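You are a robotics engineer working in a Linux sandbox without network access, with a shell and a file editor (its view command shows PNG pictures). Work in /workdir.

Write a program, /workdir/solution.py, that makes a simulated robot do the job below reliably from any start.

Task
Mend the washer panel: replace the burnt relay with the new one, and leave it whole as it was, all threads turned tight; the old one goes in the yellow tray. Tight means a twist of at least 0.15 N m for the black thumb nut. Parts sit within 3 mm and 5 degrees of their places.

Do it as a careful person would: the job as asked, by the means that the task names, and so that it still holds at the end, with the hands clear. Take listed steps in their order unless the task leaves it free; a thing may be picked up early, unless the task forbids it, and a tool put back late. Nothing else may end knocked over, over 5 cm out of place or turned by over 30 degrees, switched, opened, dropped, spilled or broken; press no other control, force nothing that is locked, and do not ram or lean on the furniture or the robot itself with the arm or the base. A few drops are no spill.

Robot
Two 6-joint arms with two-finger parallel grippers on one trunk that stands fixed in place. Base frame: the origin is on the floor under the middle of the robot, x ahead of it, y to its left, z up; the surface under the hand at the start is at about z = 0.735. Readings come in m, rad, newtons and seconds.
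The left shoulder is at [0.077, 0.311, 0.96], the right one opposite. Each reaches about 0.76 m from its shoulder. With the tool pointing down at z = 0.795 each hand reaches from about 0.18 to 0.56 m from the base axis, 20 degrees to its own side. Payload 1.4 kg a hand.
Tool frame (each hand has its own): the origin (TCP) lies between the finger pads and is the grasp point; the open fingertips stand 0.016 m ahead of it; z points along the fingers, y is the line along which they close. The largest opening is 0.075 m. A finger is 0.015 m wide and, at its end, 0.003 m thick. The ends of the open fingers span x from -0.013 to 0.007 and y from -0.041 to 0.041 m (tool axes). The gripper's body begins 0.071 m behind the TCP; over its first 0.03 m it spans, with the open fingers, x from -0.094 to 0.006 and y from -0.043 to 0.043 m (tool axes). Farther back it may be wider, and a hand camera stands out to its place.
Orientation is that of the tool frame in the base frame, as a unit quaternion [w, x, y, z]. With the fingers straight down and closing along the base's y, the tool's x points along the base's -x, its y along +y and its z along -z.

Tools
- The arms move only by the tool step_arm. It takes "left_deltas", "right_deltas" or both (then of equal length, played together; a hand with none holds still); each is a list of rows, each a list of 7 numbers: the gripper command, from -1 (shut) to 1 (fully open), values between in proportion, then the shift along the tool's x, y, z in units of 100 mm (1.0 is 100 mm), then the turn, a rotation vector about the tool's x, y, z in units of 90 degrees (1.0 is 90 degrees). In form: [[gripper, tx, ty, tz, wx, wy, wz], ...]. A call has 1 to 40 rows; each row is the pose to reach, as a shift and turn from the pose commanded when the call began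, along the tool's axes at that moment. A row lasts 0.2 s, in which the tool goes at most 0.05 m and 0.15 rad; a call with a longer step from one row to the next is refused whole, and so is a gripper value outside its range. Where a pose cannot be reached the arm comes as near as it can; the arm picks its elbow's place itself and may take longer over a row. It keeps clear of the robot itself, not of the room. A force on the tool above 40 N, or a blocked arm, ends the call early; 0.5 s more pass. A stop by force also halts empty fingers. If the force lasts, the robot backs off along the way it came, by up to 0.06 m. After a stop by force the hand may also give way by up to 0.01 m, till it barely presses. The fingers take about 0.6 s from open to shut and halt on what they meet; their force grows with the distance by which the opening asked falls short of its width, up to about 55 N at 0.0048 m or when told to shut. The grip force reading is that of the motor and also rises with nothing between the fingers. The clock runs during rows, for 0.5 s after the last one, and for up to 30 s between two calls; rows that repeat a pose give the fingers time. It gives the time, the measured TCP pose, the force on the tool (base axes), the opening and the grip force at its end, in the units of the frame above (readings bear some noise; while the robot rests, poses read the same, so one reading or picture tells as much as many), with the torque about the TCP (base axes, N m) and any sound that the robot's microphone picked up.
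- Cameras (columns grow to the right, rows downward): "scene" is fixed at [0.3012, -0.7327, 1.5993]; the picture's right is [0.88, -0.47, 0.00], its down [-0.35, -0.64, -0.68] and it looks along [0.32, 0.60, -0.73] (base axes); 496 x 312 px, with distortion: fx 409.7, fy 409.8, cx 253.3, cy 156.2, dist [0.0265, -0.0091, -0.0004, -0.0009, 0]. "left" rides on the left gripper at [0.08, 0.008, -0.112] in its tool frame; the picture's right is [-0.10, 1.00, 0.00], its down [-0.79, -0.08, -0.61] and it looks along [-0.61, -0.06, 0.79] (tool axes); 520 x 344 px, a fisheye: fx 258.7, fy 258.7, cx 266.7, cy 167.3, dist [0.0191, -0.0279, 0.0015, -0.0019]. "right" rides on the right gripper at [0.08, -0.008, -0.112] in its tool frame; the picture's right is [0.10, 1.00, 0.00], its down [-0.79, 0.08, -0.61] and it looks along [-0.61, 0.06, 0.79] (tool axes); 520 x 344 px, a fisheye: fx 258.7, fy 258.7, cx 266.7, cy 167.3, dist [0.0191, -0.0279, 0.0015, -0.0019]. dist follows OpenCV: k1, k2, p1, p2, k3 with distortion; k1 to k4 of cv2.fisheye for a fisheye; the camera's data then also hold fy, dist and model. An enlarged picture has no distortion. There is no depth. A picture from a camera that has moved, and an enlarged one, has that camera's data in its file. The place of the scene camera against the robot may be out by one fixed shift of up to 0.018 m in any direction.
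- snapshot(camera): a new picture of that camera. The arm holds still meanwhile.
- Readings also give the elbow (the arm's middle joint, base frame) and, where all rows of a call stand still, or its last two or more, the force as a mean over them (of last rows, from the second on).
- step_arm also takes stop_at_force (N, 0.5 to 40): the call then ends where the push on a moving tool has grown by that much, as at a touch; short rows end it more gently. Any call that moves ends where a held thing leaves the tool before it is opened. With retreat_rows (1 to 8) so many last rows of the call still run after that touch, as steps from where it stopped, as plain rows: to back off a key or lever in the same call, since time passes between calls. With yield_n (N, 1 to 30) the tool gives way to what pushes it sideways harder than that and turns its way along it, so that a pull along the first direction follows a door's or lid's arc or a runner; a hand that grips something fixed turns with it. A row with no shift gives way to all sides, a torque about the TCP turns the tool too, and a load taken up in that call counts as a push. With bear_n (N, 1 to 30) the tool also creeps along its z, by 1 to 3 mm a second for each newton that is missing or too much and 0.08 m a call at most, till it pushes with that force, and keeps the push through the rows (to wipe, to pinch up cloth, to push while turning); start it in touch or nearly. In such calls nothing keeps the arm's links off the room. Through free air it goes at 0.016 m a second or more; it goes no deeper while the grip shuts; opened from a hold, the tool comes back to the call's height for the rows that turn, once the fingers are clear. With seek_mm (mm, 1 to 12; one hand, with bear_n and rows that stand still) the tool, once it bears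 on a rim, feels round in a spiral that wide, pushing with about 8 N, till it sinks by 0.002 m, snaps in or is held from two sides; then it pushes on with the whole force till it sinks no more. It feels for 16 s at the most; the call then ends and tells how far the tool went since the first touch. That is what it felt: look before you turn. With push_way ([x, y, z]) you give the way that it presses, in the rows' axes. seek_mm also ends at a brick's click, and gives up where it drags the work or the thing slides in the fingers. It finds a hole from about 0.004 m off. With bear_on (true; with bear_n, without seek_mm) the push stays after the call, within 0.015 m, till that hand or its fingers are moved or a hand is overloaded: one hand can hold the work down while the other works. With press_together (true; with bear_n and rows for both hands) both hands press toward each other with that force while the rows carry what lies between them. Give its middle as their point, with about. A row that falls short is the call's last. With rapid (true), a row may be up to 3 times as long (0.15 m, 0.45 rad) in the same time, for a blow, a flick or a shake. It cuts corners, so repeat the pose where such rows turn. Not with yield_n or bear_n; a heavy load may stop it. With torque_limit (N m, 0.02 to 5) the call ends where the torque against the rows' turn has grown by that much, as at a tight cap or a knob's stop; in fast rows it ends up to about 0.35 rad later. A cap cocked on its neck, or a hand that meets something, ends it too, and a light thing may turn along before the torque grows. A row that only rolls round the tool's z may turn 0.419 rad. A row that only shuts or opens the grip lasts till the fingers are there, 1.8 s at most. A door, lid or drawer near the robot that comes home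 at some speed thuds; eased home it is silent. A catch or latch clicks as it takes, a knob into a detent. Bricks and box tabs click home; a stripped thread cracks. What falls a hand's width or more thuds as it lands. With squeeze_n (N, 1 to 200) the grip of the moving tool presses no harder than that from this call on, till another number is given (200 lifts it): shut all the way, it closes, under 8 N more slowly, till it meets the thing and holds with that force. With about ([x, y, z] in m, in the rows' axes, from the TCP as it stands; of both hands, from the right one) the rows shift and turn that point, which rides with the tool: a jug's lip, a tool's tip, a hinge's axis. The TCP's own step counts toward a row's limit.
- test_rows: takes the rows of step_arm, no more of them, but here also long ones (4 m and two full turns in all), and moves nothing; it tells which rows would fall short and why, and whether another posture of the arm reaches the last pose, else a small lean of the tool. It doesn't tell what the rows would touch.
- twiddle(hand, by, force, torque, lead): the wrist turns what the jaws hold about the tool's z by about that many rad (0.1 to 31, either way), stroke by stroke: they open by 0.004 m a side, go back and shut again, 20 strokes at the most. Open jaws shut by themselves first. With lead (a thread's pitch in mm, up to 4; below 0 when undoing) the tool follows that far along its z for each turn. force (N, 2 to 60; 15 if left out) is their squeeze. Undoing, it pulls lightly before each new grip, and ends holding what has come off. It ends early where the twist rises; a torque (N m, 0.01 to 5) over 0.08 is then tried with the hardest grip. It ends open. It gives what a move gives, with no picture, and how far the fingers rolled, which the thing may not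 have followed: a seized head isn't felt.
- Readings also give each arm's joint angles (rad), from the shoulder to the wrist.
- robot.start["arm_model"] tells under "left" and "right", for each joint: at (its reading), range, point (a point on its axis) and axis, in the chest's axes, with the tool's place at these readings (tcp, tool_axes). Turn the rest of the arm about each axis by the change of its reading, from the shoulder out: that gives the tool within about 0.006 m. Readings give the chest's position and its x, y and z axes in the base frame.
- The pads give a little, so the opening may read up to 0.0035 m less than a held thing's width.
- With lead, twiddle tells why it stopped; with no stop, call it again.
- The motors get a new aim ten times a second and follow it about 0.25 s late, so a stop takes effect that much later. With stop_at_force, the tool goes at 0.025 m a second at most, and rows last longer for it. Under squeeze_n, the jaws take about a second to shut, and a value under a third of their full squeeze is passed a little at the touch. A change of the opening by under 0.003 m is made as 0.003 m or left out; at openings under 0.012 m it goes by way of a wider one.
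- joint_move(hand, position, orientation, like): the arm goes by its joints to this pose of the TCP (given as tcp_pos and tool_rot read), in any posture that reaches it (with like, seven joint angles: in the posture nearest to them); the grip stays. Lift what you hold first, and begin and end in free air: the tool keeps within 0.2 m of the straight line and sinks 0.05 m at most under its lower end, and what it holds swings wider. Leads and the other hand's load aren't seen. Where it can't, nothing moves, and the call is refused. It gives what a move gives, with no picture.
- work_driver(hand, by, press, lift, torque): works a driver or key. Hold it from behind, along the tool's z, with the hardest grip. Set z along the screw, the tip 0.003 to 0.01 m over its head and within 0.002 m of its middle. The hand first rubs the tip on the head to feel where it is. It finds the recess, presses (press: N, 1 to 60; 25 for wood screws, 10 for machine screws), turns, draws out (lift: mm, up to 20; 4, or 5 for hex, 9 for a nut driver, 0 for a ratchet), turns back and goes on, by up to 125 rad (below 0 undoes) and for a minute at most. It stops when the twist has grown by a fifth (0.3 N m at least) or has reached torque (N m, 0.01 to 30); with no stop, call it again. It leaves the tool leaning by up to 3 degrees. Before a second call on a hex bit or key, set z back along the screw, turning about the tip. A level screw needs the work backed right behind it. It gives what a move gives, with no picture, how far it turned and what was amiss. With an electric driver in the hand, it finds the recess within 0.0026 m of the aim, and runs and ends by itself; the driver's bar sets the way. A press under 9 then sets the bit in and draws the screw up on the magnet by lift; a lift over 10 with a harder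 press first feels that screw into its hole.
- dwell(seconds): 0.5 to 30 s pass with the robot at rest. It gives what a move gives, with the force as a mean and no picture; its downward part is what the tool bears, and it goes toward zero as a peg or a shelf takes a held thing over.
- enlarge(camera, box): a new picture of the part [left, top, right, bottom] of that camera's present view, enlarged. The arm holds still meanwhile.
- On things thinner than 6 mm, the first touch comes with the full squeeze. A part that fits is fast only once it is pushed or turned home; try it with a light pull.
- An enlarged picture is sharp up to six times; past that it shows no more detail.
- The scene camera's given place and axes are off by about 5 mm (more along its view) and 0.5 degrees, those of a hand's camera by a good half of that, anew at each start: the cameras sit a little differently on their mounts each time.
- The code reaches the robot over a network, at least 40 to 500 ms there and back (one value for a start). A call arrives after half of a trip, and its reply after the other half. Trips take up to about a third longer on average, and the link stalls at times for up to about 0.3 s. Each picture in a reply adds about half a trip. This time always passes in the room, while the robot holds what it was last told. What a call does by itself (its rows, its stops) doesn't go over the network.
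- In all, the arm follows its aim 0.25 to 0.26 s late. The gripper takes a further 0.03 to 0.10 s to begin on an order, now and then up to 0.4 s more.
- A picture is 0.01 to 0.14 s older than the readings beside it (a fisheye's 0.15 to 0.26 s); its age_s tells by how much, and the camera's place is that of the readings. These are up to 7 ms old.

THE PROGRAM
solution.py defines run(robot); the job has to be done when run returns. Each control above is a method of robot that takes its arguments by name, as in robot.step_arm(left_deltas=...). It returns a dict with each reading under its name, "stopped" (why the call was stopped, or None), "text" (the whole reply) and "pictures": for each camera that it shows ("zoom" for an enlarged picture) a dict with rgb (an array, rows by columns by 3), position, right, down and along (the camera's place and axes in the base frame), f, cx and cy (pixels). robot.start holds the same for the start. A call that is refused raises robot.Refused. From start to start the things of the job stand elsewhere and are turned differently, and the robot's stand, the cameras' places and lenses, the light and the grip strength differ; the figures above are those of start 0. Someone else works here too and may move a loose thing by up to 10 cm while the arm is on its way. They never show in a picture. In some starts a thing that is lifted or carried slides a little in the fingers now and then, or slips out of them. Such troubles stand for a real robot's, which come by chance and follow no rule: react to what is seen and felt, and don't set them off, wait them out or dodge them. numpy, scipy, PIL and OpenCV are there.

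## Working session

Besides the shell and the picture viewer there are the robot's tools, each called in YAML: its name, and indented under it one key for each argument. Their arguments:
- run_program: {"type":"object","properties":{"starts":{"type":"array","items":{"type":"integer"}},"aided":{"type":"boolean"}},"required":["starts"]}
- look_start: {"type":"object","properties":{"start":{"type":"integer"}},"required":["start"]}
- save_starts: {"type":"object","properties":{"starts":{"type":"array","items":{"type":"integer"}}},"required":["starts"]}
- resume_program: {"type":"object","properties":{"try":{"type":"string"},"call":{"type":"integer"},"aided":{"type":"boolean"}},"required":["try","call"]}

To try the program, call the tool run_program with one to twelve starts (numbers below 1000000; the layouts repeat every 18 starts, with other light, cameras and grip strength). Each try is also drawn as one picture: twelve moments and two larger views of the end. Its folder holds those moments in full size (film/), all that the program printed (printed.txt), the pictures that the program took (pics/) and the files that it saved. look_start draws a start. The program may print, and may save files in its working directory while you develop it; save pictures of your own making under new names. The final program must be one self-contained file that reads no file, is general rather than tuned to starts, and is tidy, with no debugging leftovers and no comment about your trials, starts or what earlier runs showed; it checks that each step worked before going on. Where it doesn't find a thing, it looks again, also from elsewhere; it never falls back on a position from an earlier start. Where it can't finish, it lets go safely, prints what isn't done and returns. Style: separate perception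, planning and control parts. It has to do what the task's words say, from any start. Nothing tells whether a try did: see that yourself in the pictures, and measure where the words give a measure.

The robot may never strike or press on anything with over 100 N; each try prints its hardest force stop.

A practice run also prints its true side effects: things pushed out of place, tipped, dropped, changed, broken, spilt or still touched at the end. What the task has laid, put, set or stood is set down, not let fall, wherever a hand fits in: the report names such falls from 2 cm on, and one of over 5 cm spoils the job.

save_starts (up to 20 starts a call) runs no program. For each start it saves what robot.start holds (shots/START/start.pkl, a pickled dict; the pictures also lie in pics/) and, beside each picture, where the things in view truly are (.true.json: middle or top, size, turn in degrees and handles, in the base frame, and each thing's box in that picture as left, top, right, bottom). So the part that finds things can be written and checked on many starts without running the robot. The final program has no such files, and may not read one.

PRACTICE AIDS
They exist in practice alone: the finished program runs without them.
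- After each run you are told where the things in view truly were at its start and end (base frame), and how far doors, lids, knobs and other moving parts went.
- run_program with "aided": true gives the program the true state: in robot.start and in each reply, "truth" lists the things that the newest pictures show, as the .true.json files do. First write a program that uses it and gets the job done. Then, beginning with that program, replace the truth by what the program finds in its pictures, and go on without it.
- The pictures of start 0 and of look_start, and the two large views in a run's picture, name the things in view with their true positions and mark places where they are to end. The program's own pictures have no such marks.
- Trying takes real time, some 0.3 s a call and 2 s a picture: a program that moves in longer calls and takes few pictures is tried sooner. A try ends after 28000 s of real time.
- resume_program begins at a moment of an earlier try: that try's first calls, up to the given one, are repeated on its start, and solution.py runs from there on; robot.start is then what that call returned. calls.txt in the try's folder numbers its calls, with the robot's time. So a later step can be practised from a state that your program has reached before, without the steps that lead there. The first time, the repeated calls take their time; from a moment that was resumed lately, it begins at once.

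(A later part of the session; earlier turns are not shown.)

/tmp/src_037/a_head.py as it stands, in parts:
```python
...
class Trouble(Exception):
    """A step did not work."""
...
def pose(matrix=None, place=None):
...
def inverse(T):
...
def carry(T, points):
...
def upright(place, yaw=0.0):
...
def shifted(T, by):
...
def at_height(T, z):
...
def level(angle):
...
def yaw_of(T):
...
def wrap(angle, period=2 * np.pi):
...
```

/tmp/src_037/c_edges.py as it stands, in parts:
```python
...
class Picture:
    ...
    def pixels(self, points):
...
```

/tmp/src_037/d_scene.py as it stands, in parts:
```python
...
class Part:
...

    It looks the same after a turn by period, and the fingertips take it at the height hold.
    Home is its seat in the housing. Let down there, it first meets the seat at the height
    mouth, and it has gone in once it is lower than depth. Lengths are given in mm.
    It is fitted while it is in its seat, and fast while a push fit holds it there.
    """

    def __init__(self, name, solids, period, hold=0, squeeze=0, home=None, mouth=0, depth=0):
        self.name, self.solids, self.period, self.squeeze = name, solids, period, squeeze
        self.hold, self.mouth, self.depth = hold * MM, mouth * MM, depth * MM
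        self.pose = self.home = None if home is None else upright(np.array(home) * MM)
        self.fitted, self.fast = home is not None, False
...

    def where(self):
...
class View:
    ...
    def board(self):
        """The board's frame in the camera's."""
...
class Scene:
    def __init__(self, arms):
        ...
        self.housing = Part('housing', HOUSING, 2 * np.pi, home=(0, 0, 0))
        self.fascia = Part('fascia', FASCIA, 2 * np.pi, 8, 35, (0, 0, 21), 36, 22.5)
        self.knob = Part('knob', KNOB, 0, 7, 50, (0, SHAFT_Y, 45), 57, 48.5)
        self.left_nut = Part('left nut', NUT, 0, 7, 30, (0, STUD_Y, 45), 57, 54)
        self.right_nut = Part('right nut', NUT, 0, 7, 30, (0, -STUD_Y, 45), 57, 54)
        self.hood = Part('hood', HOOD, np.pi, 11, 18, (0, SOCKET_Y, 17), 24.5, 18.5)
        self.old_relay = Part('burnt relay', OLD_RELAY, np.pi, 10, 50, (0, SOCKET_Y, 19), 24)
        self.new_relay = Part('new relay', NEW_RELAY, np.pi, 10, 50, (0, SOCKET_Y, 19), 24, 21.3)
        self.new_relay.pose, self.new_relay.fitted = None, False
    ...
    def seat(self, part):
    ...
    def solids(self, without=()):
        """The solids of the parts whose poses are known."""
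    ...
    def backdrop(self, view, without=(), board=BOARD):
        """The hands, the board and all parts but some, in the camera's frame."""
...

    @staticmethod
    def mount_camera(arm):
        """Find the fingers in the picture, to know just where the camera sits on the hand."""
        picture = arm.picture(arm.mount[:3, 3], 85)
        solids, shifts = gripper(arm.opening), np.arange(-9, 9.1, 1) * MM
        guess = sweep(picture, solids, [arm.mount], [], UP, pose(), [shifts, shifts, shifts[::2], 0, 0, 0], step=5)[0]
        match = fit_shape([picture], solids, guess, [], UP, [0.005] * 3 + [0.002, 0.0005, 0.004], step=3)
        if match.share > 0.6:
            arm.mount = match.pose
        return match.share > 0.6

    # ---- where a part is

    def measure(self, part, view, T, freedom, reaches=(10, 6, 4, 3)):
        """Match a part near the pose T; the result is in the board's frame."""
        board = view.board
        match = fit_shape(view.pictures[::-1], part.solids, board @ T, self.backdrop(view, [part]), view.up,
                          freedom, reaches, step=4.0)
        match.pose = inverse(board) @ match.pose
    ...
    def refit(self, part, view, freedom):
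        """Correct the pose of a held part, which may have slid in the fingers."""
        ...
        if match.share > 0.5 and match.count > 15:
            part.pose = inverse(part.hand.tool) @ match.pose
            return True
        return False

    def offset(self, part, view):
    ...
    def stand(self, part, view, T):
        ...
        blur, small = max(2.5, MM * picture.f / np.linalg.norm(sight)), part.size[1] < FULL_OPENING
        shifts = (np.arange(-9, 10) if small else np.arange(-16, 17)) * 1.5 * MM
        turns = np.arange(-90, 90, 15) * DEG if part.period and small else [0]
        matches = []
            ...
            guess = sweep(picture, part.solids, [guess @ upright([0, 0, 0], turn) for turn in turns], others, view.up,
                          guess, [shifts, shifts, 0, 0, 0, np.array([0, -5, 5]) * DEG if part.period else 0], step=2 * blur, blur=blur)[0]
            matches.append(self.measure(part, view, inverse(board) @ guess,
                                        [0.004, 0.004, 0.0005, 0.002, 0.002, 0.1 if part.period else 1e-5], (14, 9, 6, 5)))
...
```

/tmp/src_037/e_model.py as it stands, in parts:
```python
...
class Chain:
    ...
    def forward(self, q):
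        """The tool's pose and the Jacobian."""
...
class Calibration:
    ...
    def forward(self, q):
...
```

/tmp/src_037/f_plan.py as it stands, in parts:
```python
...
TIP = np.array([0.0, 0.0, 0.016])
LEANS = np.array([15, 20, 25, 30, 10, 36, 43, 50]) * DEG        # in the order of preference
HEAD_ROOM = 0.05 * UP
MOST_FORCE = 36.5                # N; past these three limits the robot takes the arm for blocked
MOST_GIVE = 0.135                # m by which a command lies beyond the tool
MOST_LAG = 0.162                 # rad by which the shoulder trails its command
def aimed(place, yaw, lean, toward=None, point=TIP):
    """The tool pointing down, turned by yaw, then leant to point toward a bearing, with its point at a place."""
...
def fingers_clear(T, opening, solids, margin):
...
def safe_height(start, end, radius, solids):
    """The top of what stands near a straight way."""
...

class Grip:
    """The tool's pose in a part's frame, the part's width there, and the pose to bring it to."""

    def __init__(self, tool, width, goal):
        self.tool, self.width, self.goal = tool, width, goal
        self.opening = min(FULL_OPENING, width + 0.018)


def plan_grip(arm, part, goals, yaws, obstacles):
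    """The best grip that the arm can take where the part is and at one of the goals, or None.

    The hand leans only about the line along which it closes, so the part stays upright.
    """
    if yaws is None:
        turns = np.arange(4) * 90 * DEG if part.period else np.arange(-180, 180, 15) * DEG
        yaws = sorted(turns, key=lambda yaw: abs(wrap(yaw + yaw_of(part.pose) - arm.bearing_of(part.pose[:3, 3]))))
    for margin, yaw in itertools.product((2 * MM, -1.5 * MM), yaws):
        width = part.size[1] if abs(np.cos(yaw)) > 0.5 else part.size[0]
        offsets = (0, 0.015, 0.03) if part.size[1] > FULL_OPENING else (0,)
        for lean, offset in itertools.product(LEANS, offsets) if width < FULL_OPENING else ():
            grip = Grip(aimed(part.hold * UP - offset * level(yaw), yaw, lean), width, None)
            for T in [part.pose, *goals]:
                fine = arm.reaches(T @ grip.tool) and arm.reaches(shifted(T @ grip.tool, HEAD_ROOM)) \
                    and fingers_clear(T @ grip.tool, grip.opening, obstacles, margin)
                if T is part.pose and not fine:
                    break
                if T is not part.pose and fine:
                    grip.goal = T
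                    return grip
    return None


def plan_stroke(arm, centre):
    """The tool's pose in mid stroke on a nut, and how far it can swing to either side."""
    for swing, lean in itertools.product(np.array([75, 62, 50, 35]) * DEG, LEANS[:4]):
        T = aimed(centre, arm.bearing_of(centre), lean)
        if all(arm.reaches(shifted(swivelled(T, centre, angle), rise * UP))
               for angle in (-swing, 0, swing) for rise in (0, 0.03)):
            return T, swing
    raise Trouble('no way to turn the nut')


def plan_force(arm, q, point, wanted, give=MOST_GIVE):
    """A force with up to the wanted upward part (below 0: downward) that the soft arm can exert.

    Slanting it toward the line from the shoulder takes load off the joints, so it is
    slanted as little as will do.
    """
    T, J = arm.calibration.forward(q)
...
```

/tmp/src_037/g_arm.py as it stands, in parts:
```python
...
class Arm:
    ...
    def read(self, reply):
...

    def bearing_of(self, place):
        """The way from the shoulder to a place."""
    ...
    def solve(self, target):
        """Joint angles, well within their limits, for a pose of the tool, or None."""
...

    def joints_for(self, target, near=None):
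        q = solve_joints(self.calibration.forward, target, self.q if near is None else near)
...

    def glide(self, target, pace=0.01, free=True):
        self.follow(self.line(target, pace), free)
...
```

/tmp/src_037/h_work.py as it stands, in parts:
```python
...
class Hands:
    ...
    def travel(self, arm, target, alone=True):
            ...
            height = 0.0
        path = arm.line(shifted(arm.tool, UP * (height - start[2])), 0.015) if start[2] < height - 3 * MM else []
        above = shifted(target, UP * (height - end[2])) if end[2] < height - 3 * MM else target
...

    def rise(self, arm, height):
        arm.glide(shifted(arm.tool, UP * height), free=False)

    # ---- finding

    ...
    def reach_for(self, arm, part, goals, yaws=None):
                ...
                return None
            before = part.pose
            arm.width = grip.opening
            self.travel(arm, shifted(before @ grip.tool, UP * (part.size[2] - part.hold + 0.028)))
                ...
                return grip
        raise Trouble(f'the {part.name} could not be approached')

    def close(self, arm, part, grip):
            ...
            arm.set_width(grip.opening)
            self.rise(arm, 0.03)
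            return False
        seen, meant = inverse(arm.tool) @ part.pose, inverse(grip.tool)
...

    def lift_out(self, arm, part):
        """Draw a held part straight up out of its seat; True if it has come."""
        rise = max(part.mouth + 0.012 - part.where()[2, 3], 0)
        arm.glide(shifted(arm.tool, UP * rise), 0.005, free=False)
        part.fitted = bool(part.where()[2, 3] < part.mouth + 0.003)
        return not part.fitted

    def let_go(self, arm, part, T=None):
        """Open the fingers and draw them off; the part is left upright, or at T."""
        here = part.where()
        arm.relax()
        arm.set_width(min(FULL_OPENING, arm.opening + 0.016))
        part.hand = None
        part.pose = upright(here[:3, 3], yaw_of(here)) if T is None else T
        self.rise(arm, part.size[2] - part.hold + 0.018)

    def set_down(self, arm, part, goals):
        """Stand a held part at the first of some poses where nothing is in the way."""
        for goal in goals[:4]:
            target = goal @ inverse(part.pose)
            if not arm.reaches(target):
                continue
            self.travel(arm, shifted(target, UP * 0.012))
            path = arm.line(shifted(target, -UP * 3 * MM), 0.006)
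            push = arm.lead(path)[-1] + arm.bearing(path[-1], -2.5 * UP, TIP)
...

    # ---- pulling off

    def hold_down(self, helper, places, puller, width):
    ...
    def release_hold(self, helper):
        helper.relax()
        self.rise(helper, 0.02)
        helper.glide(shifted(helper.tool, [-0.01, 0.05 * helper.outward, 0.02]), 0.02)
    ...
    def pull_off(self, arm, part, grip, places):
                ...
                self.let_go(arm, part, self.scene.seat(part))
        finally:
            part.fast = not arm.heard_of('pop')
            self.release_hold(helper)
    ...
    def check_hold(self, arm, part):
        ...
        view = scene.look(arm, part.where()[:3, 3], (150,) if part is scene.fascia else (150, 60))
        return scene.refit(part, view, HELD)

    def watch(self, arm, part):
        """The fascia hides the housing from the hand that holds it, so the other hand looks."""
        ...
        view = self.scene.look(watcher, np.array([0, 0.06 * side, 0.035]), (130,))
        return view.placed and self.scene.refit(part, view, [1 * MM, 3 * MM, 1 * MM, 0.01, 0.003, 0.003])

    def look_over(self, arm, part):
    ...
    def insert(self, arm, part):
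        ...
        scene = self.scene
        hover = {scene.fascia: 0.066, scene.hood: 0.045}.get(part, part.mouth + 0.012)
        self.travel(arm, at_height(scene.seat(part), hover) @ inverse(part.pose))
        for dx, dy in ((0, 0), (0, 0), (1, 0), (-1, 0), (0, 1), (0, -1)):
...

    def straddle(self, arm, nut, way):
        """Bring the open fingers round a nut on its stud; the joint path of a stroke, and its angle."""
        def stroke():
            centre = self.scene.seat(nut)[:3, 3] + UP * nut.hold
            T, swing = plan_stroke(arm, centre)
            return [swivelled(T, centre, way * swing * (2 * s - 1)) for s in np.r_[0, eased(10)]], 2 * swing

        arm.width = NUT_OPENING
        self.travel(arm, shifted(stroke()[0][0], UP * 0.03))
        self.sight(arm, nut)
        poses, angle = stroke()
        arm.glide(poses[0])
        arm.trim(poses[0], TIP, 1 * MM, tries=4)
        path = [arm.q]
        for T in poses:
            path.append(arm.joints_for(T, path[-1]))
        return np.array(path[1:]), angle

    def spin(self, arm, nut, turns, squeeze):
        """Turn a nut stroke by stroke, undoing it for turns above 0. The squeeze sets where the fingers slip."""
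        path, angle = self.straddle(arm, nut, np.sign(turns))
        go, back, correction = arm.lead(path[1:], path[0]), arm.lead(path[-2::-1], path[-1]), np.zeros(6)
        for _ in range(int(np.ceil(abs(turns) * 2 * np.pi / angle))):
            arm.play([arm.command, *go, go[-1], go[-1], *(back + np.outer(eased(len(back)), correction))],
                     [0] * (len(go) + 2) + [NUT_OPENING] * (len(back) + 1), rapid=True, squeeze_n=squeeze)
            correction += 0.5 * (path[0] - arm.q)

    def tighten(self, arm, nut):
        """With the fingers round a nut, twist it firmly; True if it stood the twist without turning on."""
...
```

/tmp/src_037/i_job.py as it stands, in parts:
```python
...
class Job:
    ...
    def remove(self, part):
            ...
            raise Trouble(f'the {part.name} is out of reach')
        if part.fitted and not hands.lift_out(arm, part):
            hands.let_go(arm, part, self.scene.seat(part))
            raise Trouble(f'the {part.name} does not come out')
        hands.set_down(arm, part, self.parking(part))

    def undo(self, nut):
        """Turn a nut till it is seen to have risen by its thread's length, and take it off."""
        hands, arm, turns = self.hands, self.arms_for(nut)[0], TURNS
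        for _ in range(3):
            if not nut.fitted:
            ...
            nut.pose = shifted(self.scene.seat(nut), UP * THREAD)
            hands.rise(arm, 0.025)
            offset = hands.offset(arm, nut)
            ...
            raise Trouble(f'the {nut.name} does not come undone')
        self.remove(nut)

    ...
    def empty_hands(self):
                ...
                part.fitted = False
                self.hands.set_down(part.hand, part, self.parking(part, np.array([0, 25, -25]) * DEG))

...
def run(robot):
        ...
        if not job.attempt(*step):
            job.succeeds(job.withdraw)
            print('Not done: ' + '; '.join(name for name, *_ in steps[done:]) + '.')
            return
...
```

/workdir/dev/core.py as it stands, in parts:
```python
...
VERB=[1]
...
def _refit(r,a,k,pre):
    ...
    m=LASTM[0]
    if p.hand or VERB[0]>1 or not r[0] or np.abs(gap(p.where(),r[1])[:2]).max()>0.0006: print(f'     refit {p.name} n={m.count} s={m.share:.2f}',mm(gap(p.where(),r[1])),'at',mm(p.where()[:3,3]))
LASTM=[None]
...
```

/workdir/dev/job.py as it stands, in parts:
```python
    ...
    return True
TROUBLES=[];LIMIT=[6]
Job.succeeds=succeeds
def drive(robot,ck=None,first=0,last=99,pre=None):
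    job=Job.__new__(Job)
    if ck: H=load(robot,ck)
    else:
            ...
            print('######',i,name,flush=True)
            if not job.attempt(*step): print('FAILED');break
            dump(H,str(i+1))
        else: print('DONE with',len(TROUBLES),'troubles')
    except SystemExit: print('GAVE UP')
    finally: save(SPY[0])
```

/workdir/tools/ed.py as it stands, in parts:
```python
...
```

```bash
cd /workdir; cat > /tmp/e1.py <<'P'
import sys;sys.path.insert(0,'/workdir/tools')
from ed import *
# --- scene
f='d_scene.py'
sub(f,"""        shifts = (np.arange(-9, 10) if small else np.arange(-16, 17)) * 1.5 * MM
""","""        across, along = (np.arange(-count, count + 1) * 1.5 * MM for count in ((9, 9) if small else (16, 45)))
""")
sub(f,"""                          guess, [shifts, shifts, 0, 0, 0, np.array([0, -5, 5]) * DEG if part.period else 0], step=2 * blur, blur=blur)[0]
""","""                          guess, [across, along, 0, 0, 0, np.array([0, -5, 5]) * DEG if part.period else 0],
                          step=2 * blur, blur=blur)[0]
""")
sub(f,"""    Home is its seat in the housing. Let down there, it first meets the seat at the height
    mouth, and it has gone in once it is lower than depth. Lengths are given in mm.
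""","""    Home is its seat in the housing. Let down there from the height clear, it first meets the
    seat at the height mouth, and it has gone in once it is lower than depth. Lengths are given in mm.
""")
sub(f,"""    def __init__(self, name, solids, period, hold=0, squeeze=0, home=None, mouth=0, depth=0):
        self.name, self.solids, self.period, self.squeeze = name, solids, period, squeeze
        self.hold, self.mouth, self.depth = hold * MM, mouth * MM, depth * MM
""","""    def __init__(self, name, solids, period, hold=0, squeeze=0, home=None, clear=0, mouth=0, depth=0):
        self.name, self.solids, self.period, self.squeeze = name, solids, period, squeeze
        self.hold, self.clear, self.mouth, self.depth = hold * MM, clear * MM, mouth * MM, depth * MM
""")
sub(f,"(0, 0, 21), 36, 22.5)","(0, 0, 21), 66, 36, 22.5)")
sub(f,"(0, SHAFT_Y, 45), 57, 48.5)","(0, SHAFT_Y, 45), 69, 57, 48.5)")
sub(f,"(0, STUD_Y, 45), 57, 54)","(0, STUD_Y, 45), 69, 57, 54)")
sub(f,"(0, -STUD_Y, 45), 57, 54)","(0, -STUD_Y, 45), 69, 57, 54)")
sub(f,"(0, SOCKET_Y, 17), 24.5, 18.5)","(0, SOCKET_Y, 17), 45, 24.5, 18.5)")
sub(f,"(0, SOCKET_Y, 19), 24)","(0, SOCKET_Y, 19), 36, 24)")
sub(f,"(0, SOCKET_Y, 19), 24, 21.3)","(0, SOCKET_Y, 19), 36, 24, 21.3)")
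# --- plan
f='f_plan.py'
sub(f,"""HEAD_ROOM = 0.05 * UP
""","""HEAD_ROOM = 0.05 * UP
EASY_BEND = 0.85                 # rad; with a straighter elbow the hand is hard to place
""")
between(f,"def plan_grip(","def plan_force(",'''def plan_grip(arm, part, goals, yaws, obstacles):
    """The best grip that the arm can take where the part is and at one of the goals, or None.

    The hand leans only about the line along which it closes, so the part stays upright.
    """
    def bend(T, grip, margin):
        tool = T @ grip.tool
        low = arm.bend(tool)
        return low and fingers_clear(tool, grip.opening, obstacles, margin) and min(low, arm.bend(shifted(tool, HEAD_ROOM)))

    if yaws is None:
        turns = np.arange(4) * 90 * DEG if part.period else np.arange(-180, 180, 15) * DEG
        yaws = sorted(turns, key=lambda yaw: abs(wrap(yaw + yaw_of(part.pose) - arm.bearing_of(part.pose[:3, 3]))))
    offsets = (0, 0.015, 0.03) if part.size[1] > FULL_OPENING else (0,)
    for margin, yaw in itertools.product((2 * MM, -1.5 * MM), yaws):
        width, best, mark = part.size[1] if abs(np.cos(yaw)) > 0.5 else part.size[0], None, -1.0
        for lean, offset in itertools.product(LEANS, offsets) if width < FULL_OPENING else ():
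            grip = Grip(aimed(part.hold * UP - offset * level(yaw), yaw, lean), width)
            cost = 0.7 * abs(lean - LEANS[0]) + 7 * offset
            here = EASY_BEND - cost > mark and bend(part.pose, grip, margin)
            there = here and next(filter(None, (bend(T, grip, margin) for T in goals)), 0)
            if there and min(here, there, EASY_BEND) - cost > mark:
                best, mark = grip, min(here, there, EASY_BEND) - cost
        if best is not None:
            return best
    return None


def plan_stroke(arm, centre):
    """The tool's pose about a nut's centre in mid stroke, and how far it can swing to either side."""
    best, mark = None, -1.0
    for swing, lean in itertools.product(np.array([75, 62, 50, 35]) * DEG, LEANS[:4]):
        T = aimed(np.zeros(3), arm.bearing_of(centre), lean)
        bend = min(arm.bend(upright(centre + rise * UP, angle) @ T) for angle in (-swing, 0, swing) for rise in (0, 0.03))
        worth = min(bend, EASY_BEND) - 0.5 * lean + 0.35 * swing
        if bend and worth > mark:
            best, mark = (T, swing), worth
    if best is None:
        raise Trouble('no way to turn the nut')
    return best


''')
between(f,"class Grip:","def plan_grip(",'''class Grip:
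    """The tool's pose in a part's frame, the part's width there, and the opening that goes round it."""

    def __init__(self, tool, width):
        self.tool, self.width = tool, width
        self.opening = min(FULL_OPENING, width + 0.018)


''')
# --- arm
f='g_arm.py'
sub(f,"""    def joints_for(self""","""    def bend(self, target):
        \"\"\"How far the elbow is bent with the tool at a pose; 0 if that is out of reach.\"\"\"
        q = self.solve(target)
        return 0.0 if q is None else q[2]

    def joints_for(self""")
sub(f,"""    def bearing_of(self, place):""","""    def is_at(self, target, sideways=6 * MM, height=5.5 * MM):
        error = self.tip - carry(target, TIP)
        return np.linalg.norm(error[:2]) < sideways and abs(error[2]) < height

    def bearing_of(self, place):""")
sub(f,"""    def glide(self, target""","""    def lift(self, height, pace=0.01):
        \"\"\"The path straight up, or that of the shoulder alone where the arm would be overstretched.\"\"\"
        try:
            return self.line(shifted(self.tool, UP * height), pace)
        except Trouble:
            return [self.q + np.eye(6)[1] * height / self.swing(TIP)[2] * s for s in eased(6)]

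    def rise(self, height, pace=0.01):
        self.follow(self.lift(height, pace), free=False)

    def glide(self, target""")
# --- skills
f='h_work.py'
sub(f,"arm.line(shifted(arm.tool, UP * (height - start[2])), 0.015) if","arm.lift(height - start[2], 0.015) if")
between(f,"    def rise(self, arm, height):","    # ---- finding",'''    @staticmethod
    def descend(arm, target, clearance):
        """Line up over a target and go straight down; False if it is too far off or the fingers land on something."""
        above = shifted(target, UP * clearance)
        if not arm.is_at(target, 0.012, np.inf) or np.linalg.norm(gap(target, arm.tool)[3:]) > 0.2:
            return False
        if not arm.is_at(target, 3 * MM, np.inf):
            arm.glide(above)
            arm.trim(above, TIP, 3 * MM, 5 * MM, tries=2)
        arm.glide(target)
        arm.trim(target, TIP, 1.2 * MM, tries=4)
        if arm.is_at(target):
            return True
        arm.relax()
        arm.rise(clearance + 0.015)
        return False

''')
between(f,"            before = part.pose\n            arm.width = grip.opening","        raise Trouble(f'the {part.name} could not be approached')",'''            before, top = part.pose, part.size[2] - part.hold
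            arm.width = grip.opening
            self.travel(arm, shifted(before @ grip.tool, UP * (top + 0.028)))
            if self.sight(arm, part):
                if self.descend(arm, part.pose @ grip.tool, top + 0.014):
                    return grip
            elif not part.fitted:
                self.find(arm, part, before[:3, 3])
''')
sub(f,"            self.rise(arm, 0.03)\n            return False","            arm.rise(0.03)\n            return False")
between(f,"    def lift_out(","    def let_go(",'''    def lift_out(self, arm, part):
        """Draw a held part straight up out of its seat. If the panel is seen to come along, put it back."""
        start = arm.q
        for extra in (0.004, 0.012, 0.02):
            if part.where()[2, 3] < part.clear - 4 * MM:
                arm.rise(part.clear - part.where()[2, 3] + extra, 0.005)
        part.fitted = False
        placed = part is self.scene.fascia or any(self.check_hold(arm, part).placed for _ in range(2))
        if not placed or part.where()[2, 3] < part.mouth + 3 * MM:
            arm.follow([arm.q + (start - arm.q) * s for s in eased(8)], free=False)
            part.fitted = True
            self.let_go(arm, part, self.scene.seat(part))
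            raise Trouble(f'the {part.name} does not come out')

''')
sub(f,"        self.rise(arm, part.size[2] - part.hold + 0.018)","        arm.rise(part.size[2] - part.hold + 0.018)")
sub(f,"""        for goal in goals[:4]:
            target = goal @ inverse(part.pose)
            if not arm.reaches(target):
                continue
            self.travel(arm, shifted(target, UP * 0.012))
""","""        def within_reach(goal):
            return all(arm.reaches(shifted(goal @ inverse(part.pose), rise)) for rise in (0, HEAD_ROOM))

        for goal in itertools.islice(filter(within_reach, goals), 3):
            target = goal @ inverse(part.pose)
            self.travel(arm, shifted(target, UP * 0.012))
            if not arm.is_at(target, 0.02, 0.03):
                raise Trouble(f'something holds the {part.name} back')
""")
sub(f,"                    self.rise(arm, 0.03)","                    arm.rise(0.03)")
sub(f,"        self.rise(helper, 0.02)","        helper.rise(0.02)")
sub(f,"""        return scene.refit(part, view, HELD)
""","""        scene.refit(part, view, HELD)
        return view
""")
sub(f,"""        return view.placed and self.scene.refit(part, view, [1 * MM, 3 * MM, 1 * MM, 0.01, 0.003, 0.003])
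""","""        if view.placed:
            self.scene.refit(part, view, [1 * MM, 3 * MM, 1 * MM, 0.01, 0.003, 0.003])
""")
sub(f,"""        hover = {scene.fascia: 0.066, scene.hood: 0.045}.get(part, part.mouth + 0.012)
        self.travel(arm, at_height(scene.seat(part), hover) @""","""        self.travel(arm, at_height(scene.seat(part), part.clear) @""")
between(f,"    def straddle(","    def tighten(",'''    def straddle(self, arm, nut, way):
        """Bring the open fingers round a nut on its stud; the joint path of a stroke, and its angle."""
        def centre():
            return self.scene.seat(nut)[:3, 3] + UP * nut.hold

        arm.width = NUT_OPENING
        for _ in range(4):
            T, swing = plan_stroke(arm, centre())
            self.travel(arm, shifted(upright(centre(), -way * swing) @ T, UP * 0.033))
            if self.sight(arm, nut) and self.descend(arm, upright(centre(), -way * swing) @ T, 0.024):
                path = [arm.q]
                for s in np.r_[0, eased(10)]:
                    path.append(arm.joints_for(upright(centre(), way * swing * (2 * s - 1)) @ T, path[-1]))
                return np.array(path[1:]), 2 * swing
        raise Trouble(f'the {nut.name} could not be approached')

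    def spin(self, arm, nut, turns, squeeze):
        """Turn a nut stroke by stroke, undoing it for turns above 0. The squeeze sets where the fingers slip."""
        path, angle = self.straddle(arm, nut, np.sign(turns))
        go, back, correction = arm.lead(path[1:], path[0]), arm.lead(path[-2::-1], path[-1]), np.zeros(6)
        for _ in range(int(np.ceil(abs(turns) * 2 * np.pi / angle))):
            done = arm.play([arm.command, *go, go[-1], go[-1], *(back + np.outer(eased(len(back)), correction))],
                            [0] * (len(go) + 2) + [NUT_OPENING] * (len(back) + 1), rapid=True, squeeze_n=squeeze)
            if not done or not arm.is_at(arm.calibration.forward(path[0])[0], 8 * MM, 7 * MM):
                raise Trouble(f'the fingers have strayed from the {nut.name}')
            correction += 0.5 * (path[0] - arm.q)

''')
# --- job
f='i_job.py'
sub(f,"""        if part.fitted and not hands.lift_out(arm, part):
            hands.let_go(arm, part, self.scene.seat(part))
            raise Trouble(f'the {part.name} does not come out')
""","""        if part.fitted:
            hands.lift_out(arm, part)
""")
between(f,"        hands, arm, turns = self.hands, self.arms_for(nut)[0], TURNS\n","        self.remove(nut)",'''        hands, arm, risen = self.hands, self.arms_for(nut)[0], THREAD
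        for turns in (TURNS + 1, 4) if nut.fitted else ():
            hands.spin(arm, nut, turns, 45)
            nut.pose = shifted(self.scene.seat(nut), UP * THREAD)
            arm.rise(0.025)
            offset = hands.offset(arm, nut)
            risen = THREAD if offset is None else offset[2]
            if risen > 0.8 * THREAD:
                break
        if risen < 0.6 * THREAD:
            raise Trouble(f'the {nut.name} does not come undone')
''')
sub(f,"            hands.rise(arm, 0.025)","            arm.rise(0.025)")
sub(f,"self.parking(part, np.array([0, 25, -25]) * DEG))","self.parking(part, (0, yaw_of(part.where()))))")
P
python3 /tmp/e1.py && bash tools/build.sh; grep -n "refit(" src/*.py; grep -n "def tighten" -A3 src/h_work.py
```

```text
 1931 11683 94770 solution.py
src/d_scene.py:176:    def refit(self, part, view, freedom):
src/h_work.py:289:        scene.refit(part, view, HELD)
src/h_work.py:299:            self.scene.refit(part, view, [1 * MM, 3 * MM, 1 * MM, 0.01, 0.003, 0.003])
398:    def tighten(self, arm, nut):
399-        """With the fingers round a nut, twist it firmly; True if it stood the twist without turning on."""
400-        arm.relax()
401-        arm.set_width(0, 48)
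```

```bash
cd /workdir; cat > /tmp/p.py <<'P'
import sys;sys.path.insert(0,'/workdir/dev')
from core import *
import json
class R:
    def __init__(s,st): s.start=st;s.Refused=Exception
seen=set()
for k in range(18):
    st=pickle.load(open(f'shots/{k}/start.pkl','rb'))
    tj=json.load(open(glob.glob(f'shots/{k}/pics/*scene.true.json')[0]))
    things=tj if isinstance(tj,list) else tj.get('things',tj)
    b=[t for t in things if t['name']=='panel kit board'][0]
    key=tuple(np.round(b['centre'][:2],2))
    B=upright([*b['centre'][:2],0.735],(b['yaw']+90)*DEG)
    job=Job(R(st));sc=job.scene
    for a in (job.left,job.right): a.calibration.base=inverse(B)
    t0=time.time();out=[]
    for nut in(sc.right_nut,sc.left_nut):
        a=job.arms_for(nut)[0];c=nut.pose[:3,3]+UP*nut.hold;T,sw=plan_stroke(a,c)
        out.append(f'{round(sw/DEG)}/{round(np.arccos(-T[2,2])/DEG)}/{min(a.bend(upright(c,x)@T) for x in(-sw,sw)):.2f}')
    for p in(sc.knob,sc.right_nut,sc.left_nut,sc.fascia,sc.hood,sc.old_relay):
        for a in job.arms_for(p):
            g=plan_grip(a,p,job.parking(p),job.yaws_for(p)(a),BOARD+sc.solids([p]))
            if g: break
        out.append(f'{p.name[:5]} {a.side[0]} {round(np.arccos(-g.tool[2,2])/DEG)}/{a.bend(p.pose@g.tool):.2f}'+(f'/{mm(carry(g.tool,TIP))[1]:.0f}' if p is sc.fascia else '') if g else 'NONE')
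        p.pose=job.parking(p)[0];p.fitted=False
    print(k,np.round(b['centre'][:2],3),' | '.join(out),f'{time.time()-t0:.1f}s')
P
python3 /tmp/p.py
```

```text
0 [ 0.53  -0.015] 75/15/1.00 | 75/20/0.94 | knob r 15/0.97 | right r 15/1.17 | left  l 15/1.07 | fasci r 30/0.90/0 | hood l 15/0.92 | burnt l 15/0.91 0.5s
1 [0.53  0.085] 62/30/0.93 | 75/15/1.17 | knob r 25/0.93 | right r 20/1.00 | left  l 15/1.31 | fasci l 20/0.97/0 | hood l 15/1.27 | burnt l 15/1.27 0.6s
2 [ 0.48  -0.065] 75/15/1.49 | 75/15/1.11 | knob r 15/1.49 | right r 15/1.61 | left  l 15/1.27 | fasci r 15/1.23/0 | hood l 15/1.08 | burnt l 15/1.08 0.4s
3 [ 0.53  -0.015] 75/15/1.00 | 75/20/0.94 | knob r 15/0.97 | right r 15/1.17 | left  l 15/1.07 | fasci r 30/0.89/0 | hood l 15/0.91 | burnt l 15/0.91 0.5s
4 [0.48  0.085] 75/15/1.02 | 75/15/1.52 | knob r 20/1.10 | right r 15/1.18 | left  l 15/1.63 | fasci l 15/1.30/0 | hood l 15/1.59 | burnt l 15/1.59 0.5s
5 [ 0.53  -0.065] 75/15/1.13 | 62/25/0.93 | knob r 15/1.15 | right r 15/1.28 | left  l 20/1.09 | fasci r 25/0.99/0 | hood l 25/1.06 | burnt l 25/1.06 0.5s
6 [ 0.48  -0.065] 75/15/1.49 | 75/15/1.12 | knob r 15/1.49 | right r 15/1.61 | left  l 15/1.27 | fasci r 15/1.23/0 | hood l 15/1.09 | burnt l 15/1.08 0.4s
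7 [ 0.48  -0.065] 75/15/1.49 | 75/15/1.11 | knob r 15/1.49 | right r 15/1.61 | left  l 15/1.27 | fasci r 15/1.23/0 | hood l 15/1.08 | burnt l 15/1.08 0.4s
8 [0.48  0.035] 75/15/1.24 | 75/15/1.43 | knob r 15/1.15 | right r 15/1.37 | left  l 15/1.55 | fasci l 15/1.11/0 | hood l 15/1.48 | burnt l 15/1.47 0.4s
9 [ 0.48  -0.015] 75/15/1.39 | 75/15/1.30 | knob r 15/1.35 | right r 15/1.51 | left  l 15/1.43 | fasci r 15/1.01/0 | hood l 15/1.31 | burnt l 15/1.31 0.4s
10 [0.53  0.085] 62/30/0.93 | 75/15/1.17 | knob r 25/0.93 | right r 20/1.00 | left  l 15/1.31 | fasci l 20/0.97/0 | hood l 15/1.27 | burnt l 15/1.27 0.5s
11 [ 0.53  -0.015] 75/15/1.00 | 75/20/0.94 | knob r 15/0.97 | right r 15/1.17 | left  l 15/1.07 | fasci r 30/0.89/0 | hood l 15/0.92 | burnt l 15/0.91 0.5sTraceback (most recent call last):
  File "/tmp/p.py", line 11, in <module>
    b=[t for t in things if t['name']=='panel kit board'][0]
      ~~~~~~~~~~~~~~~~~~~~~~~~~~~~~~~~~~~~~~~~~~~~~~~~~~~^^^
IndexError: list index out of range
```

```bash
cd /workdir; for r in runs/037_start{21,22,24,26,28,31}; do echo $r; sed -n '/###### 8/,/###### 9/p' $r/printed.txt | grep -v "look\|checkpoint\|trim\|#####" | cut -c1-150; done
```

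```text
runs/037_start21
     spot new relay True (array([-95.1, 240.3,   1.1]), 158) true ([-93.0, 242.0, -0.0], 157.0, 0)
 [229] close new relay True o 0.0152 [-94.9 240.2   1.1] ([-93.0, 242.0, 0.0], 157.0, 0)
 [235] let_go new relay  o 0.0311 [-126.8  212.1    0. ] ([-125.0, 213.0, -0.0], 0.0, 0)
     spot new relay True (array([-126.3,  211.5,    0.2]), 0) true ([-125.0, 213.0, -0.0], 0.0, 0)
 [241] close new relay True o 0.02 [-126.3  212.3    0.2] ([-125.0, 213.0, 0.0], 0.0, 0)
     refit new relay n=111 s=0.90 [ 1.3 -0.1 -0.8  0.6  2.4 -0.6] at [ 2.  82.6 37. ]
     refit new relay n=117 s=0.80 [ 0.6 -0.1 -0.5  1.6 -0.1  1.2] at [ 2.2 81.8 27. ]
 [253] lower new relay True o 0.02 [ 1.1 81.3 19.2] ([0.0, 82.0, 20.0], 0.0, 1)
     refit new relay n=32 s=0.21 [0. 0. 0. 0. 0. 0.] at [ 1.2 81.  19.3]
   [262] step_arm: None {'heard': 'snap'}
 [263] push_home new relay True o 0.02 [ 0.6 81.8 16.9] ([0.0, 82.0, 20.0], 0.0, 1)
 [266] let_go new relay  o 0.0359 [ 0.  81.5 19. ] ([0.0, 82.0, 20.0], 0.0, 0)
     offset new relay [-0.   0.1  0.1  4.6 -3.8 -1.8] s=0.50 ([0.0, 82.0, 20.0], 0.0, 0)
runs/037_start22
     spot new relay True (array([-76.7, 280.6,  10.6]), -55) true ([-76.0, 280.0, 8.0], -55.0, 0)
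 [233] close new relay True o 0.0201 [-75.9 281.1  10.6] ([-75.0, 281.0, 10.0], -55.0, 0)
     refit new relay n=106 s=0.79 [ 1.4 -0.1 -1.1  2.4  2.5 -1.4] at [ 2.1 82.2 36.5]
     refit new relay n=129 s=0.79 [ 0.  -0.  -0.   0.7 -0.5  1. ] at [ 2.7 82.  29. ]
 [245] lower new relay True o 0.0201 [ 1.7 81.8 19.7] ([0.0, 82.0, 20.0], 0.0, 1)
     refit new relay n=45 s=0.17 [-1.5  0.3 -1.   0.9 -1.1 -0.5] at [ 0.4 81.7 18.6]
   [255] step_arm: None {'heard': 'snap'}
 [256] push_home new relay True o 0.0201 [-0.5 81.8 16.5] ([0.0, 82.0, 20.0], 0.0, 1)
 [259] let_go new relay  o 0.036 [ 0.7 81.7 19. ] ([0.0, 82.0, 20.0], 0.0, 0)
     offset new relay [-0.3  0.1  0.4  6.3 -7.7  5.2] s=0.51 ([0.0, 82.0, 20.0], 0.0, 0)
runs/037_start24
     spot new relay True (array([ 13. , 318.5,   8.9]), -93) true ([15.0, 317.0, 8.0], -92.0, 0)
 [237] close new relay True o 0.0201 [ 13.7 318.5   8.9] ([15.0, 317.0, 8.0], -92.0, 0)
     refit new relay n=150 s=0.82 [ 0.3 -0.2  0.9  3.5 -0.7 -1. ] at [-0.6 81.6 37.7]
     refit new relay n=164 s=0.90 [ 0.1 -0.  -0.1  1.7 -1.3  0.5] at [ 0.9 80.4 28.3]
 [251] lower new relay True o 0.0201 [ 0.8 81.3 20.6] ([0.0, 81.0, 22.0], 0.0, 0)
     refit new relay n=133 s=0.76 [-0.9  0.2  0.7  0.4 -2.3  1.7] at [ 0.1 81.1 22.5]
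 [257] lower new relay True o 0.0201 [ 0.3 81.3 20.9] ([0.0, 81.0, 20.0], 0.0, 1)
     refit new relay n=87 s=0.59 [-1.4  0.2  1.2 -2.6 -1.7  0.7] at [-1.7 81.6 21.7]
   [267] step_arm: None {'heard': 'snap'}
 [268] push_home new relay True o 0.0201 [-2.5 82.  19.7] ([0.0, 81.0, 20.0], 0.0, 1)
 [271] let_go new relay  o 0.036 [-0.2 81.6 19. ] ([-1.0, 81.0, 20.0], 0.0, 0)
     offset new relay [-0.3  0.   0.4  2.2 -1.9  1.8] s=0.51 ([-1.0, 81.0, 20.0], 0.0, 0)
runs/037_start26
     spot new relay True (array([ -5.2, 325.9,   9.7]), -35) true ([-5.0, 325.0, 8.0], -35.0, 0)
 [215] close new relay True o 0.0202 [ -4.8 326.4   9.7] ([-5.0, 325.0, 10.0], -35.0, 0)
     refit new relay n=141 s=0.70 [-0.6 -0.1  1.1  0.5 -0.2 -0.3] at [-1.2 79.4 37.1]
     refit new relay n=152 s=0.80 [ 0.4 -0.1 -0.3  0.1  0.8 -0. ] at [ 3.  79.4 28. ]
 [228] lower new relay True o 0.02 [ 1.  82.2 19.6] ([0.0, 81.0, 20.0], 0.0, 0)
     refit new relay n=114 s=0.58 [-2.5  0.2 -0.1 -2.9 -1.6 -0.4] at [-1.  81.6 19.5]
   [239] step_arm: None {'heard': 'snap'}
 [240] push_home new relay True o 0.02 [-1.7 81.8 17.3] ([0.0, 81.0, 20.0], 0.0, 0)
 [243] let_go new relay  o 0.036 [ 0.8 81.7 19. ] ([0.0, 81.0, 20.0], 0.0, 0)
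     offset new relay [-0.2  0.1  0.3  6.1 -4.8  4.5] s=0.52 ([0.0, 81.0, 20.0], 0.0, 0)
runs/037_start28
     spot new relay True (array([-51.8, 271. ,  10.8]), 135) true ([-49.0, 272.0, 8.0], 135.0, 0)
 [229] close new relay True o 0.015 [-52.2 271.4  10.8] ([-49.0, 272.0, 10.0], 135.0, 0)
 [235] let_go new relay  o 0.0309 [-126.2  210.     0. ] ([-123.0, 209.0, -0.0], 1.0, 0)
     spot new relay True (array([-125.3,  208.4,    1.1]), 1) true ([-123.0, 209.0, -0.0], 1.0, 0)
 [241] close new relay True o 0.0201 [-125.3  208.4    1.1] ([-123.0, 209.0, 0.0], 1.0, 0)
     refit new relay n=142 s=0.86 [ 1.3 -0.3 -1.   0.6  2.3  1.4] at [ 2.4 81.5 35.7]
     refit new relay n=134 s=0.85 [ 0.1 -0.   0.  -0.1  0.1  0.5] at [ 3.9 81.1 29.9]
 [252] lower new relay True o 0.0201 [ 1.6 82.4 20.1] ([1.0, 83.0, 20.0], 0.0, 0)
     refit new relay n=130 s=0.55 [0. 0. 0. 0. 0. 0.] at [ 1.4 82.1 19.8]
   [262] step_arm: None {'heard': 'snap'}
 [263] push_home new relay True o 0.0201 [ 0.6 82.  17.6] ([1.0, 83.0, 20.0], 0.0, 0)
 [266] let_go new relay  o 0.036 [ 0.8 82.4 19. ] ([1.0, 83.0, 20.0], 0.0, 0)
     offset new relay [-0.2  0.   0.2  6.1 -7.1  2.2] s=0.48 ([1.0, 83.0, 20.0], 0.0, 0)
runs/037_start31
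     spot new relay True (array([-50. , 248.6,   9.8]), -7) true ([-49.0, 248.0, 8.0], -7.0, 0)
 [220] close new relay True o 0.0198 [-49.9 249.5   9.8] ([-49.0, 248.0, 8.0], -7.0, 0)
     refit new relay n=111 s=0.91 [ 1.9  0.1 -2.  -1.7  3.8 -0. ] at [ 3.6 82.  35.5]
     refit new relay n=109 s=0.89 [ 0.5 -0.4 -0.4  0.4  2.   1.7] at [ 1.2 81.6 24.4]
 [243] lower new relay True o 0.0198 [-2.5 81.6 21.1] ([-4.0, 81.0, 24.0], 0.0, 0)
     refit new relay n=81 s=0.44 [-1.5  0.2  0.1 -0.8 -0.7 -0.5] at [-3.7 81.5 23.1]
 [248] lower new relay True o 0.0198 [ 0.9 81.9 19.6] ([1.0, 82.0, 20.0], 0.0, 0)
     refit new relay n=51 s=0.29 [0. 0. 0. 0. 0. 0.] at [ 0.4 81.7 19.4]
   [258] step_arm: None {'heard': 'snap'}
 [259] push_home new relay True o 0.0198 [-0.2 81.7 18.5] ([0.0, 82.0, 20.0], 0.0, 0)
 [262] let_go new relay  o 0.036 [ 0.8 81.8 19. ] ([0.0, 82.0, 20.0], 0.0, 0)
     offset new relay [ -0.1   0.1   0.3   5.1 -13.9   1.2] s=0.54 ([0.0, 82.0, 20.0], 0.0, 0)
```

```bash
cd /workdir; python3 - <<'P'
import sys;sys.path.insert(0,'/workdir/dev')
from core import *
ims=[]
for run,ns in (('037_start21',(253,266)),('037_start22',(245,259)),('037_start28',(252,266))):
    V=views(run)
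    for n0 in ns:
        n=min(k for k in V if k>n0);sc,v,e=V[n];p=sc.new_relay
        if p.hand: T=p.where();ms=[sc.measure(p,v,T,HELD)]
        else: ms=[sc.measure(p,v,shifted(sc.seat(p),UP*r*MM),[0.6*MM,0.6*MM,3*MM,.03,.03,.02]) for r in(0,3,6)]
        m=max(ms,key=lambda m:m.share)
        print(run,n,[(x.count,round(x.share,2)) for x in ms],mm(m.pose[:3,3]))
        pic=v.pictures[-1];im=overlay(pic,placed(p.solids,v.board@m.pose),sc.backdrop(v,[p]),v.up,2)
        c=(pic.pixels(carry(v.board@m.pose,UP*0.01))*2).astype(int);c=np.clip(c,250,np.array(im.shape[1::-1])-250)
        ims.append(im[c[1]-250:c[1]+250,c[0]-250:c[0]+250])
tiles(ims,3)
P
```

```text
037_start21 256 [(54, 0.41)] [-2.3 81.5 17.6]
037_start21 269 [(90, 0.94), (89, 0.94), (74, 0.5)] [-0.1 81.6 19.1]
037_start22 248 [(59, 0.55)] [ 0.4 81.7 18.6]
037_start22 262 [(120, 0.88), (121, 0.89), (93, 0.51)] [ 0.4 81.6 19.4]
037_start28 255 [(51, 0.45)] [-1.8 82.2 20.3]
037_start28 269 [(106, 0.8), (106, 0.8), (89, 0.48)] [ 0.5 82.5 19.2]
```

View /tmp/m.png

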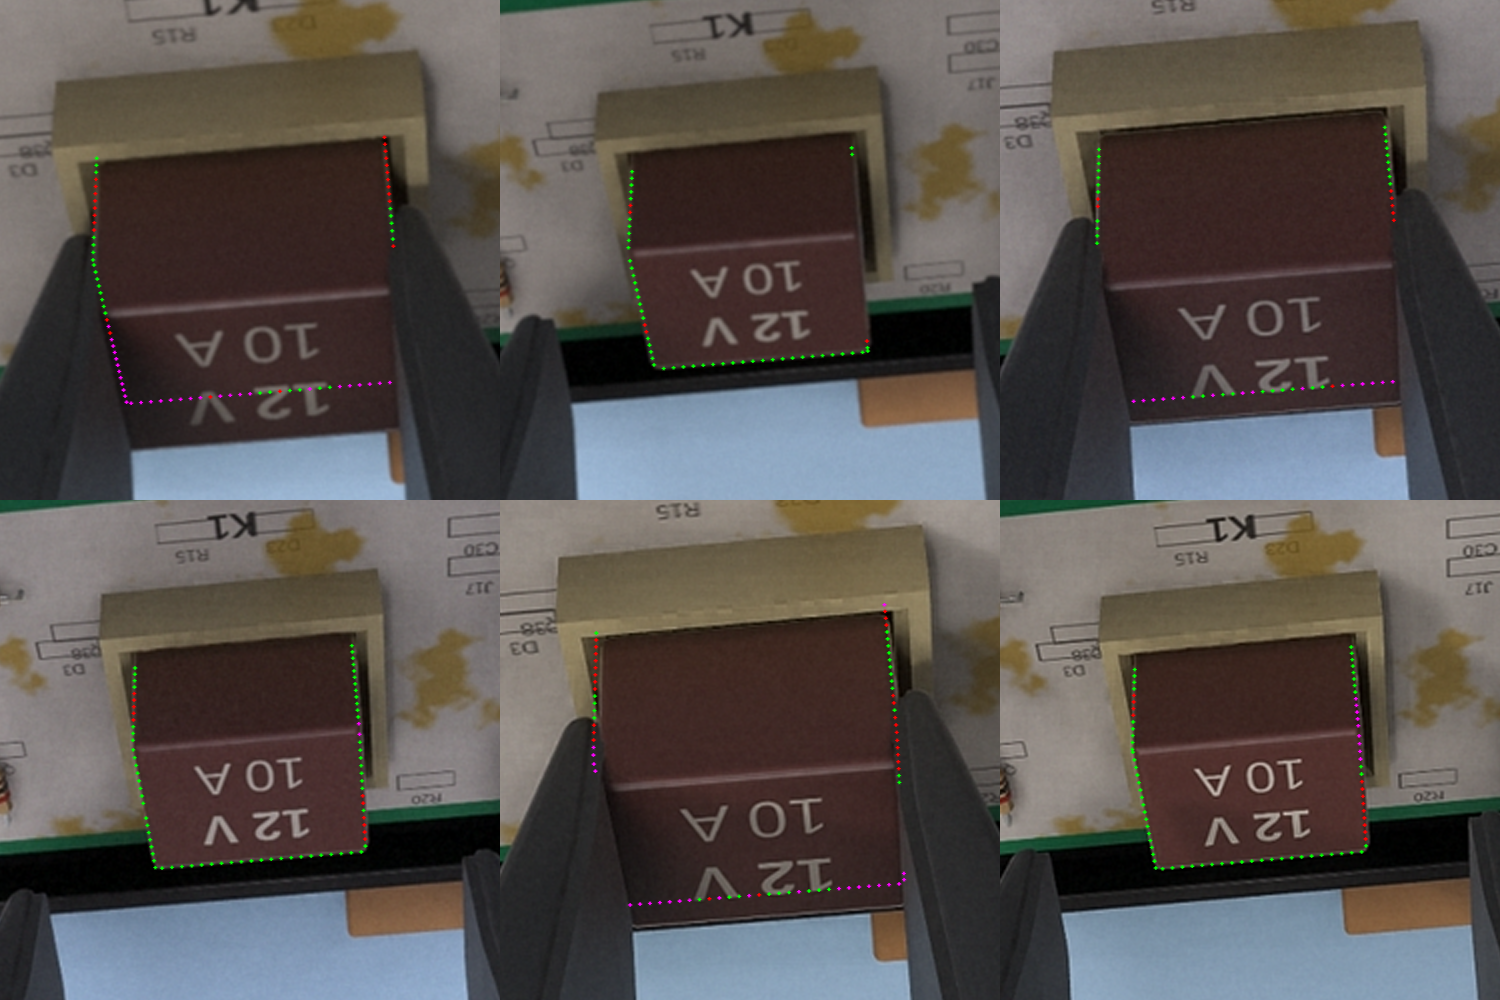

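```bash
cd /workdir; cat > /tmp/e2.py <<'P'
import sys;sys.path.insert(0,'/workdir/tools')
from ed import *
sub('h_work.py',"""    # ---- pulling off
""",'''    def give_up(self):
        """Lower what the hands still hold onto whatever lies below, and let go."""
        for part in self.scene.parts:
            if part.hand:
                place = part.where()[:3, 3]
                below = safe_height(place, place, 0.01, BOARD + self.scene.solids([part]))
                part.hand.dip(part.pose[:3, 3], max(place[2] - below, 0) + 3 * MM)
                self.let_go(part.hand, part)

    # ---- pulling off
''')
sub('i_job.py',"""            job.succeeds(job.withdraw)
""","""            job.succeeds(job.hands.give_up)
            job.succeeds(job.withdraw)
""")
sub('d_scene.py',"""            part.pose = inverse(part.hand.tool) @ match.pose
            return True
        return False
""","""            part.pose = inverse(part.hand.tool) @ match.pose
""")
P
python3 /tmp/e2.py
python3 - <<'P'
s=open('/workdir/dev/job.py').read()
s=s.replace("""    job=Job.__new__(Job)
""","""    job=Job.__new__(Job);real=sys.stdout;sys.stdout=open('dev.txt','w');end='CRASH';i=-1
""")
s=s.replace("print('FAILED');break","end='FAILED';break").replace("else: print('DONE with',len(TROUBLES),'troubles')","else: end='DONE'").replace("except SystemExit: print('GAVE UP')","except SystemExit: end='GAVE UP'")
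s=s.replace("finally: save(SPY[0])","finally:\n        save(SPY[0]);print(end);sys.stdout.close();sys.stdout=real;print(end,'step',i,[str(t) for t in TROUBLES])")
s=s.replace("LIMIT=[6]","LIMIT=[7]")
open('/workdir/dev/job.py','w').write(s)
s=open('/workdir/dev/core.py').read()
s=s.replace("if p.hand or VERB[0]>1 or not r[0] or np.abs(gap(p.where(),r[1])[:2]).max()>0.0006: print","print")
open('/workdir/dev/core.py','w').write(s)
s=open('/workdir/tools/last.sh').read().replace('printed.txt','dev.txt');open('/workdir/tools/last.sh','w').write(s)
P
cat dev/job.py | tail -22; bash tools/build.sh; bash tools/dev.sh
```

```text
        TROUBLES.append(t);dump(self.hands,f't{len(TROUBLES)}');save(SPY[0])
        if len(TROUBLES)>=LIMIT[0]: raise SystemExit
        return False
    return True
TROUBLES=[];LIMIT=[7]
Job.succeeds=succeeds
def drive(robot,ck=None,first=0,last=99,pre=None):
    job=Job.__new__(Job);real=sys.stdout;sys.stdout=open('dev.txt','w');end='CRASH';i=-1
    if ck: H=load(robot,ck)
    else:
        spy=Spy(robot);H=Hands(spy);attach(robot,H,0)
    job.robot=robot;job.hands=H;job.scene,job.left,job.right=H.scene,H.left,H.right
    try:
        if pre: pre(job)
        for i,(name,*step) in list(enumerate(job.steps()))[first:last+1]:
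            print('######',i,name,flush=True)
            if not job.attempt(*step): end='FAILED';break
            dump(H,str(i+1))
        else: end='DONE'
    except SystemExit: end='GAVE UP'
    finally:
        save(SPY[0]);print(end);sys.stdout.close();sys.stdout=real;print(end,'step',i,[str(t) for t in TROUBLES])
 1939 11725 95204 solution.py
```

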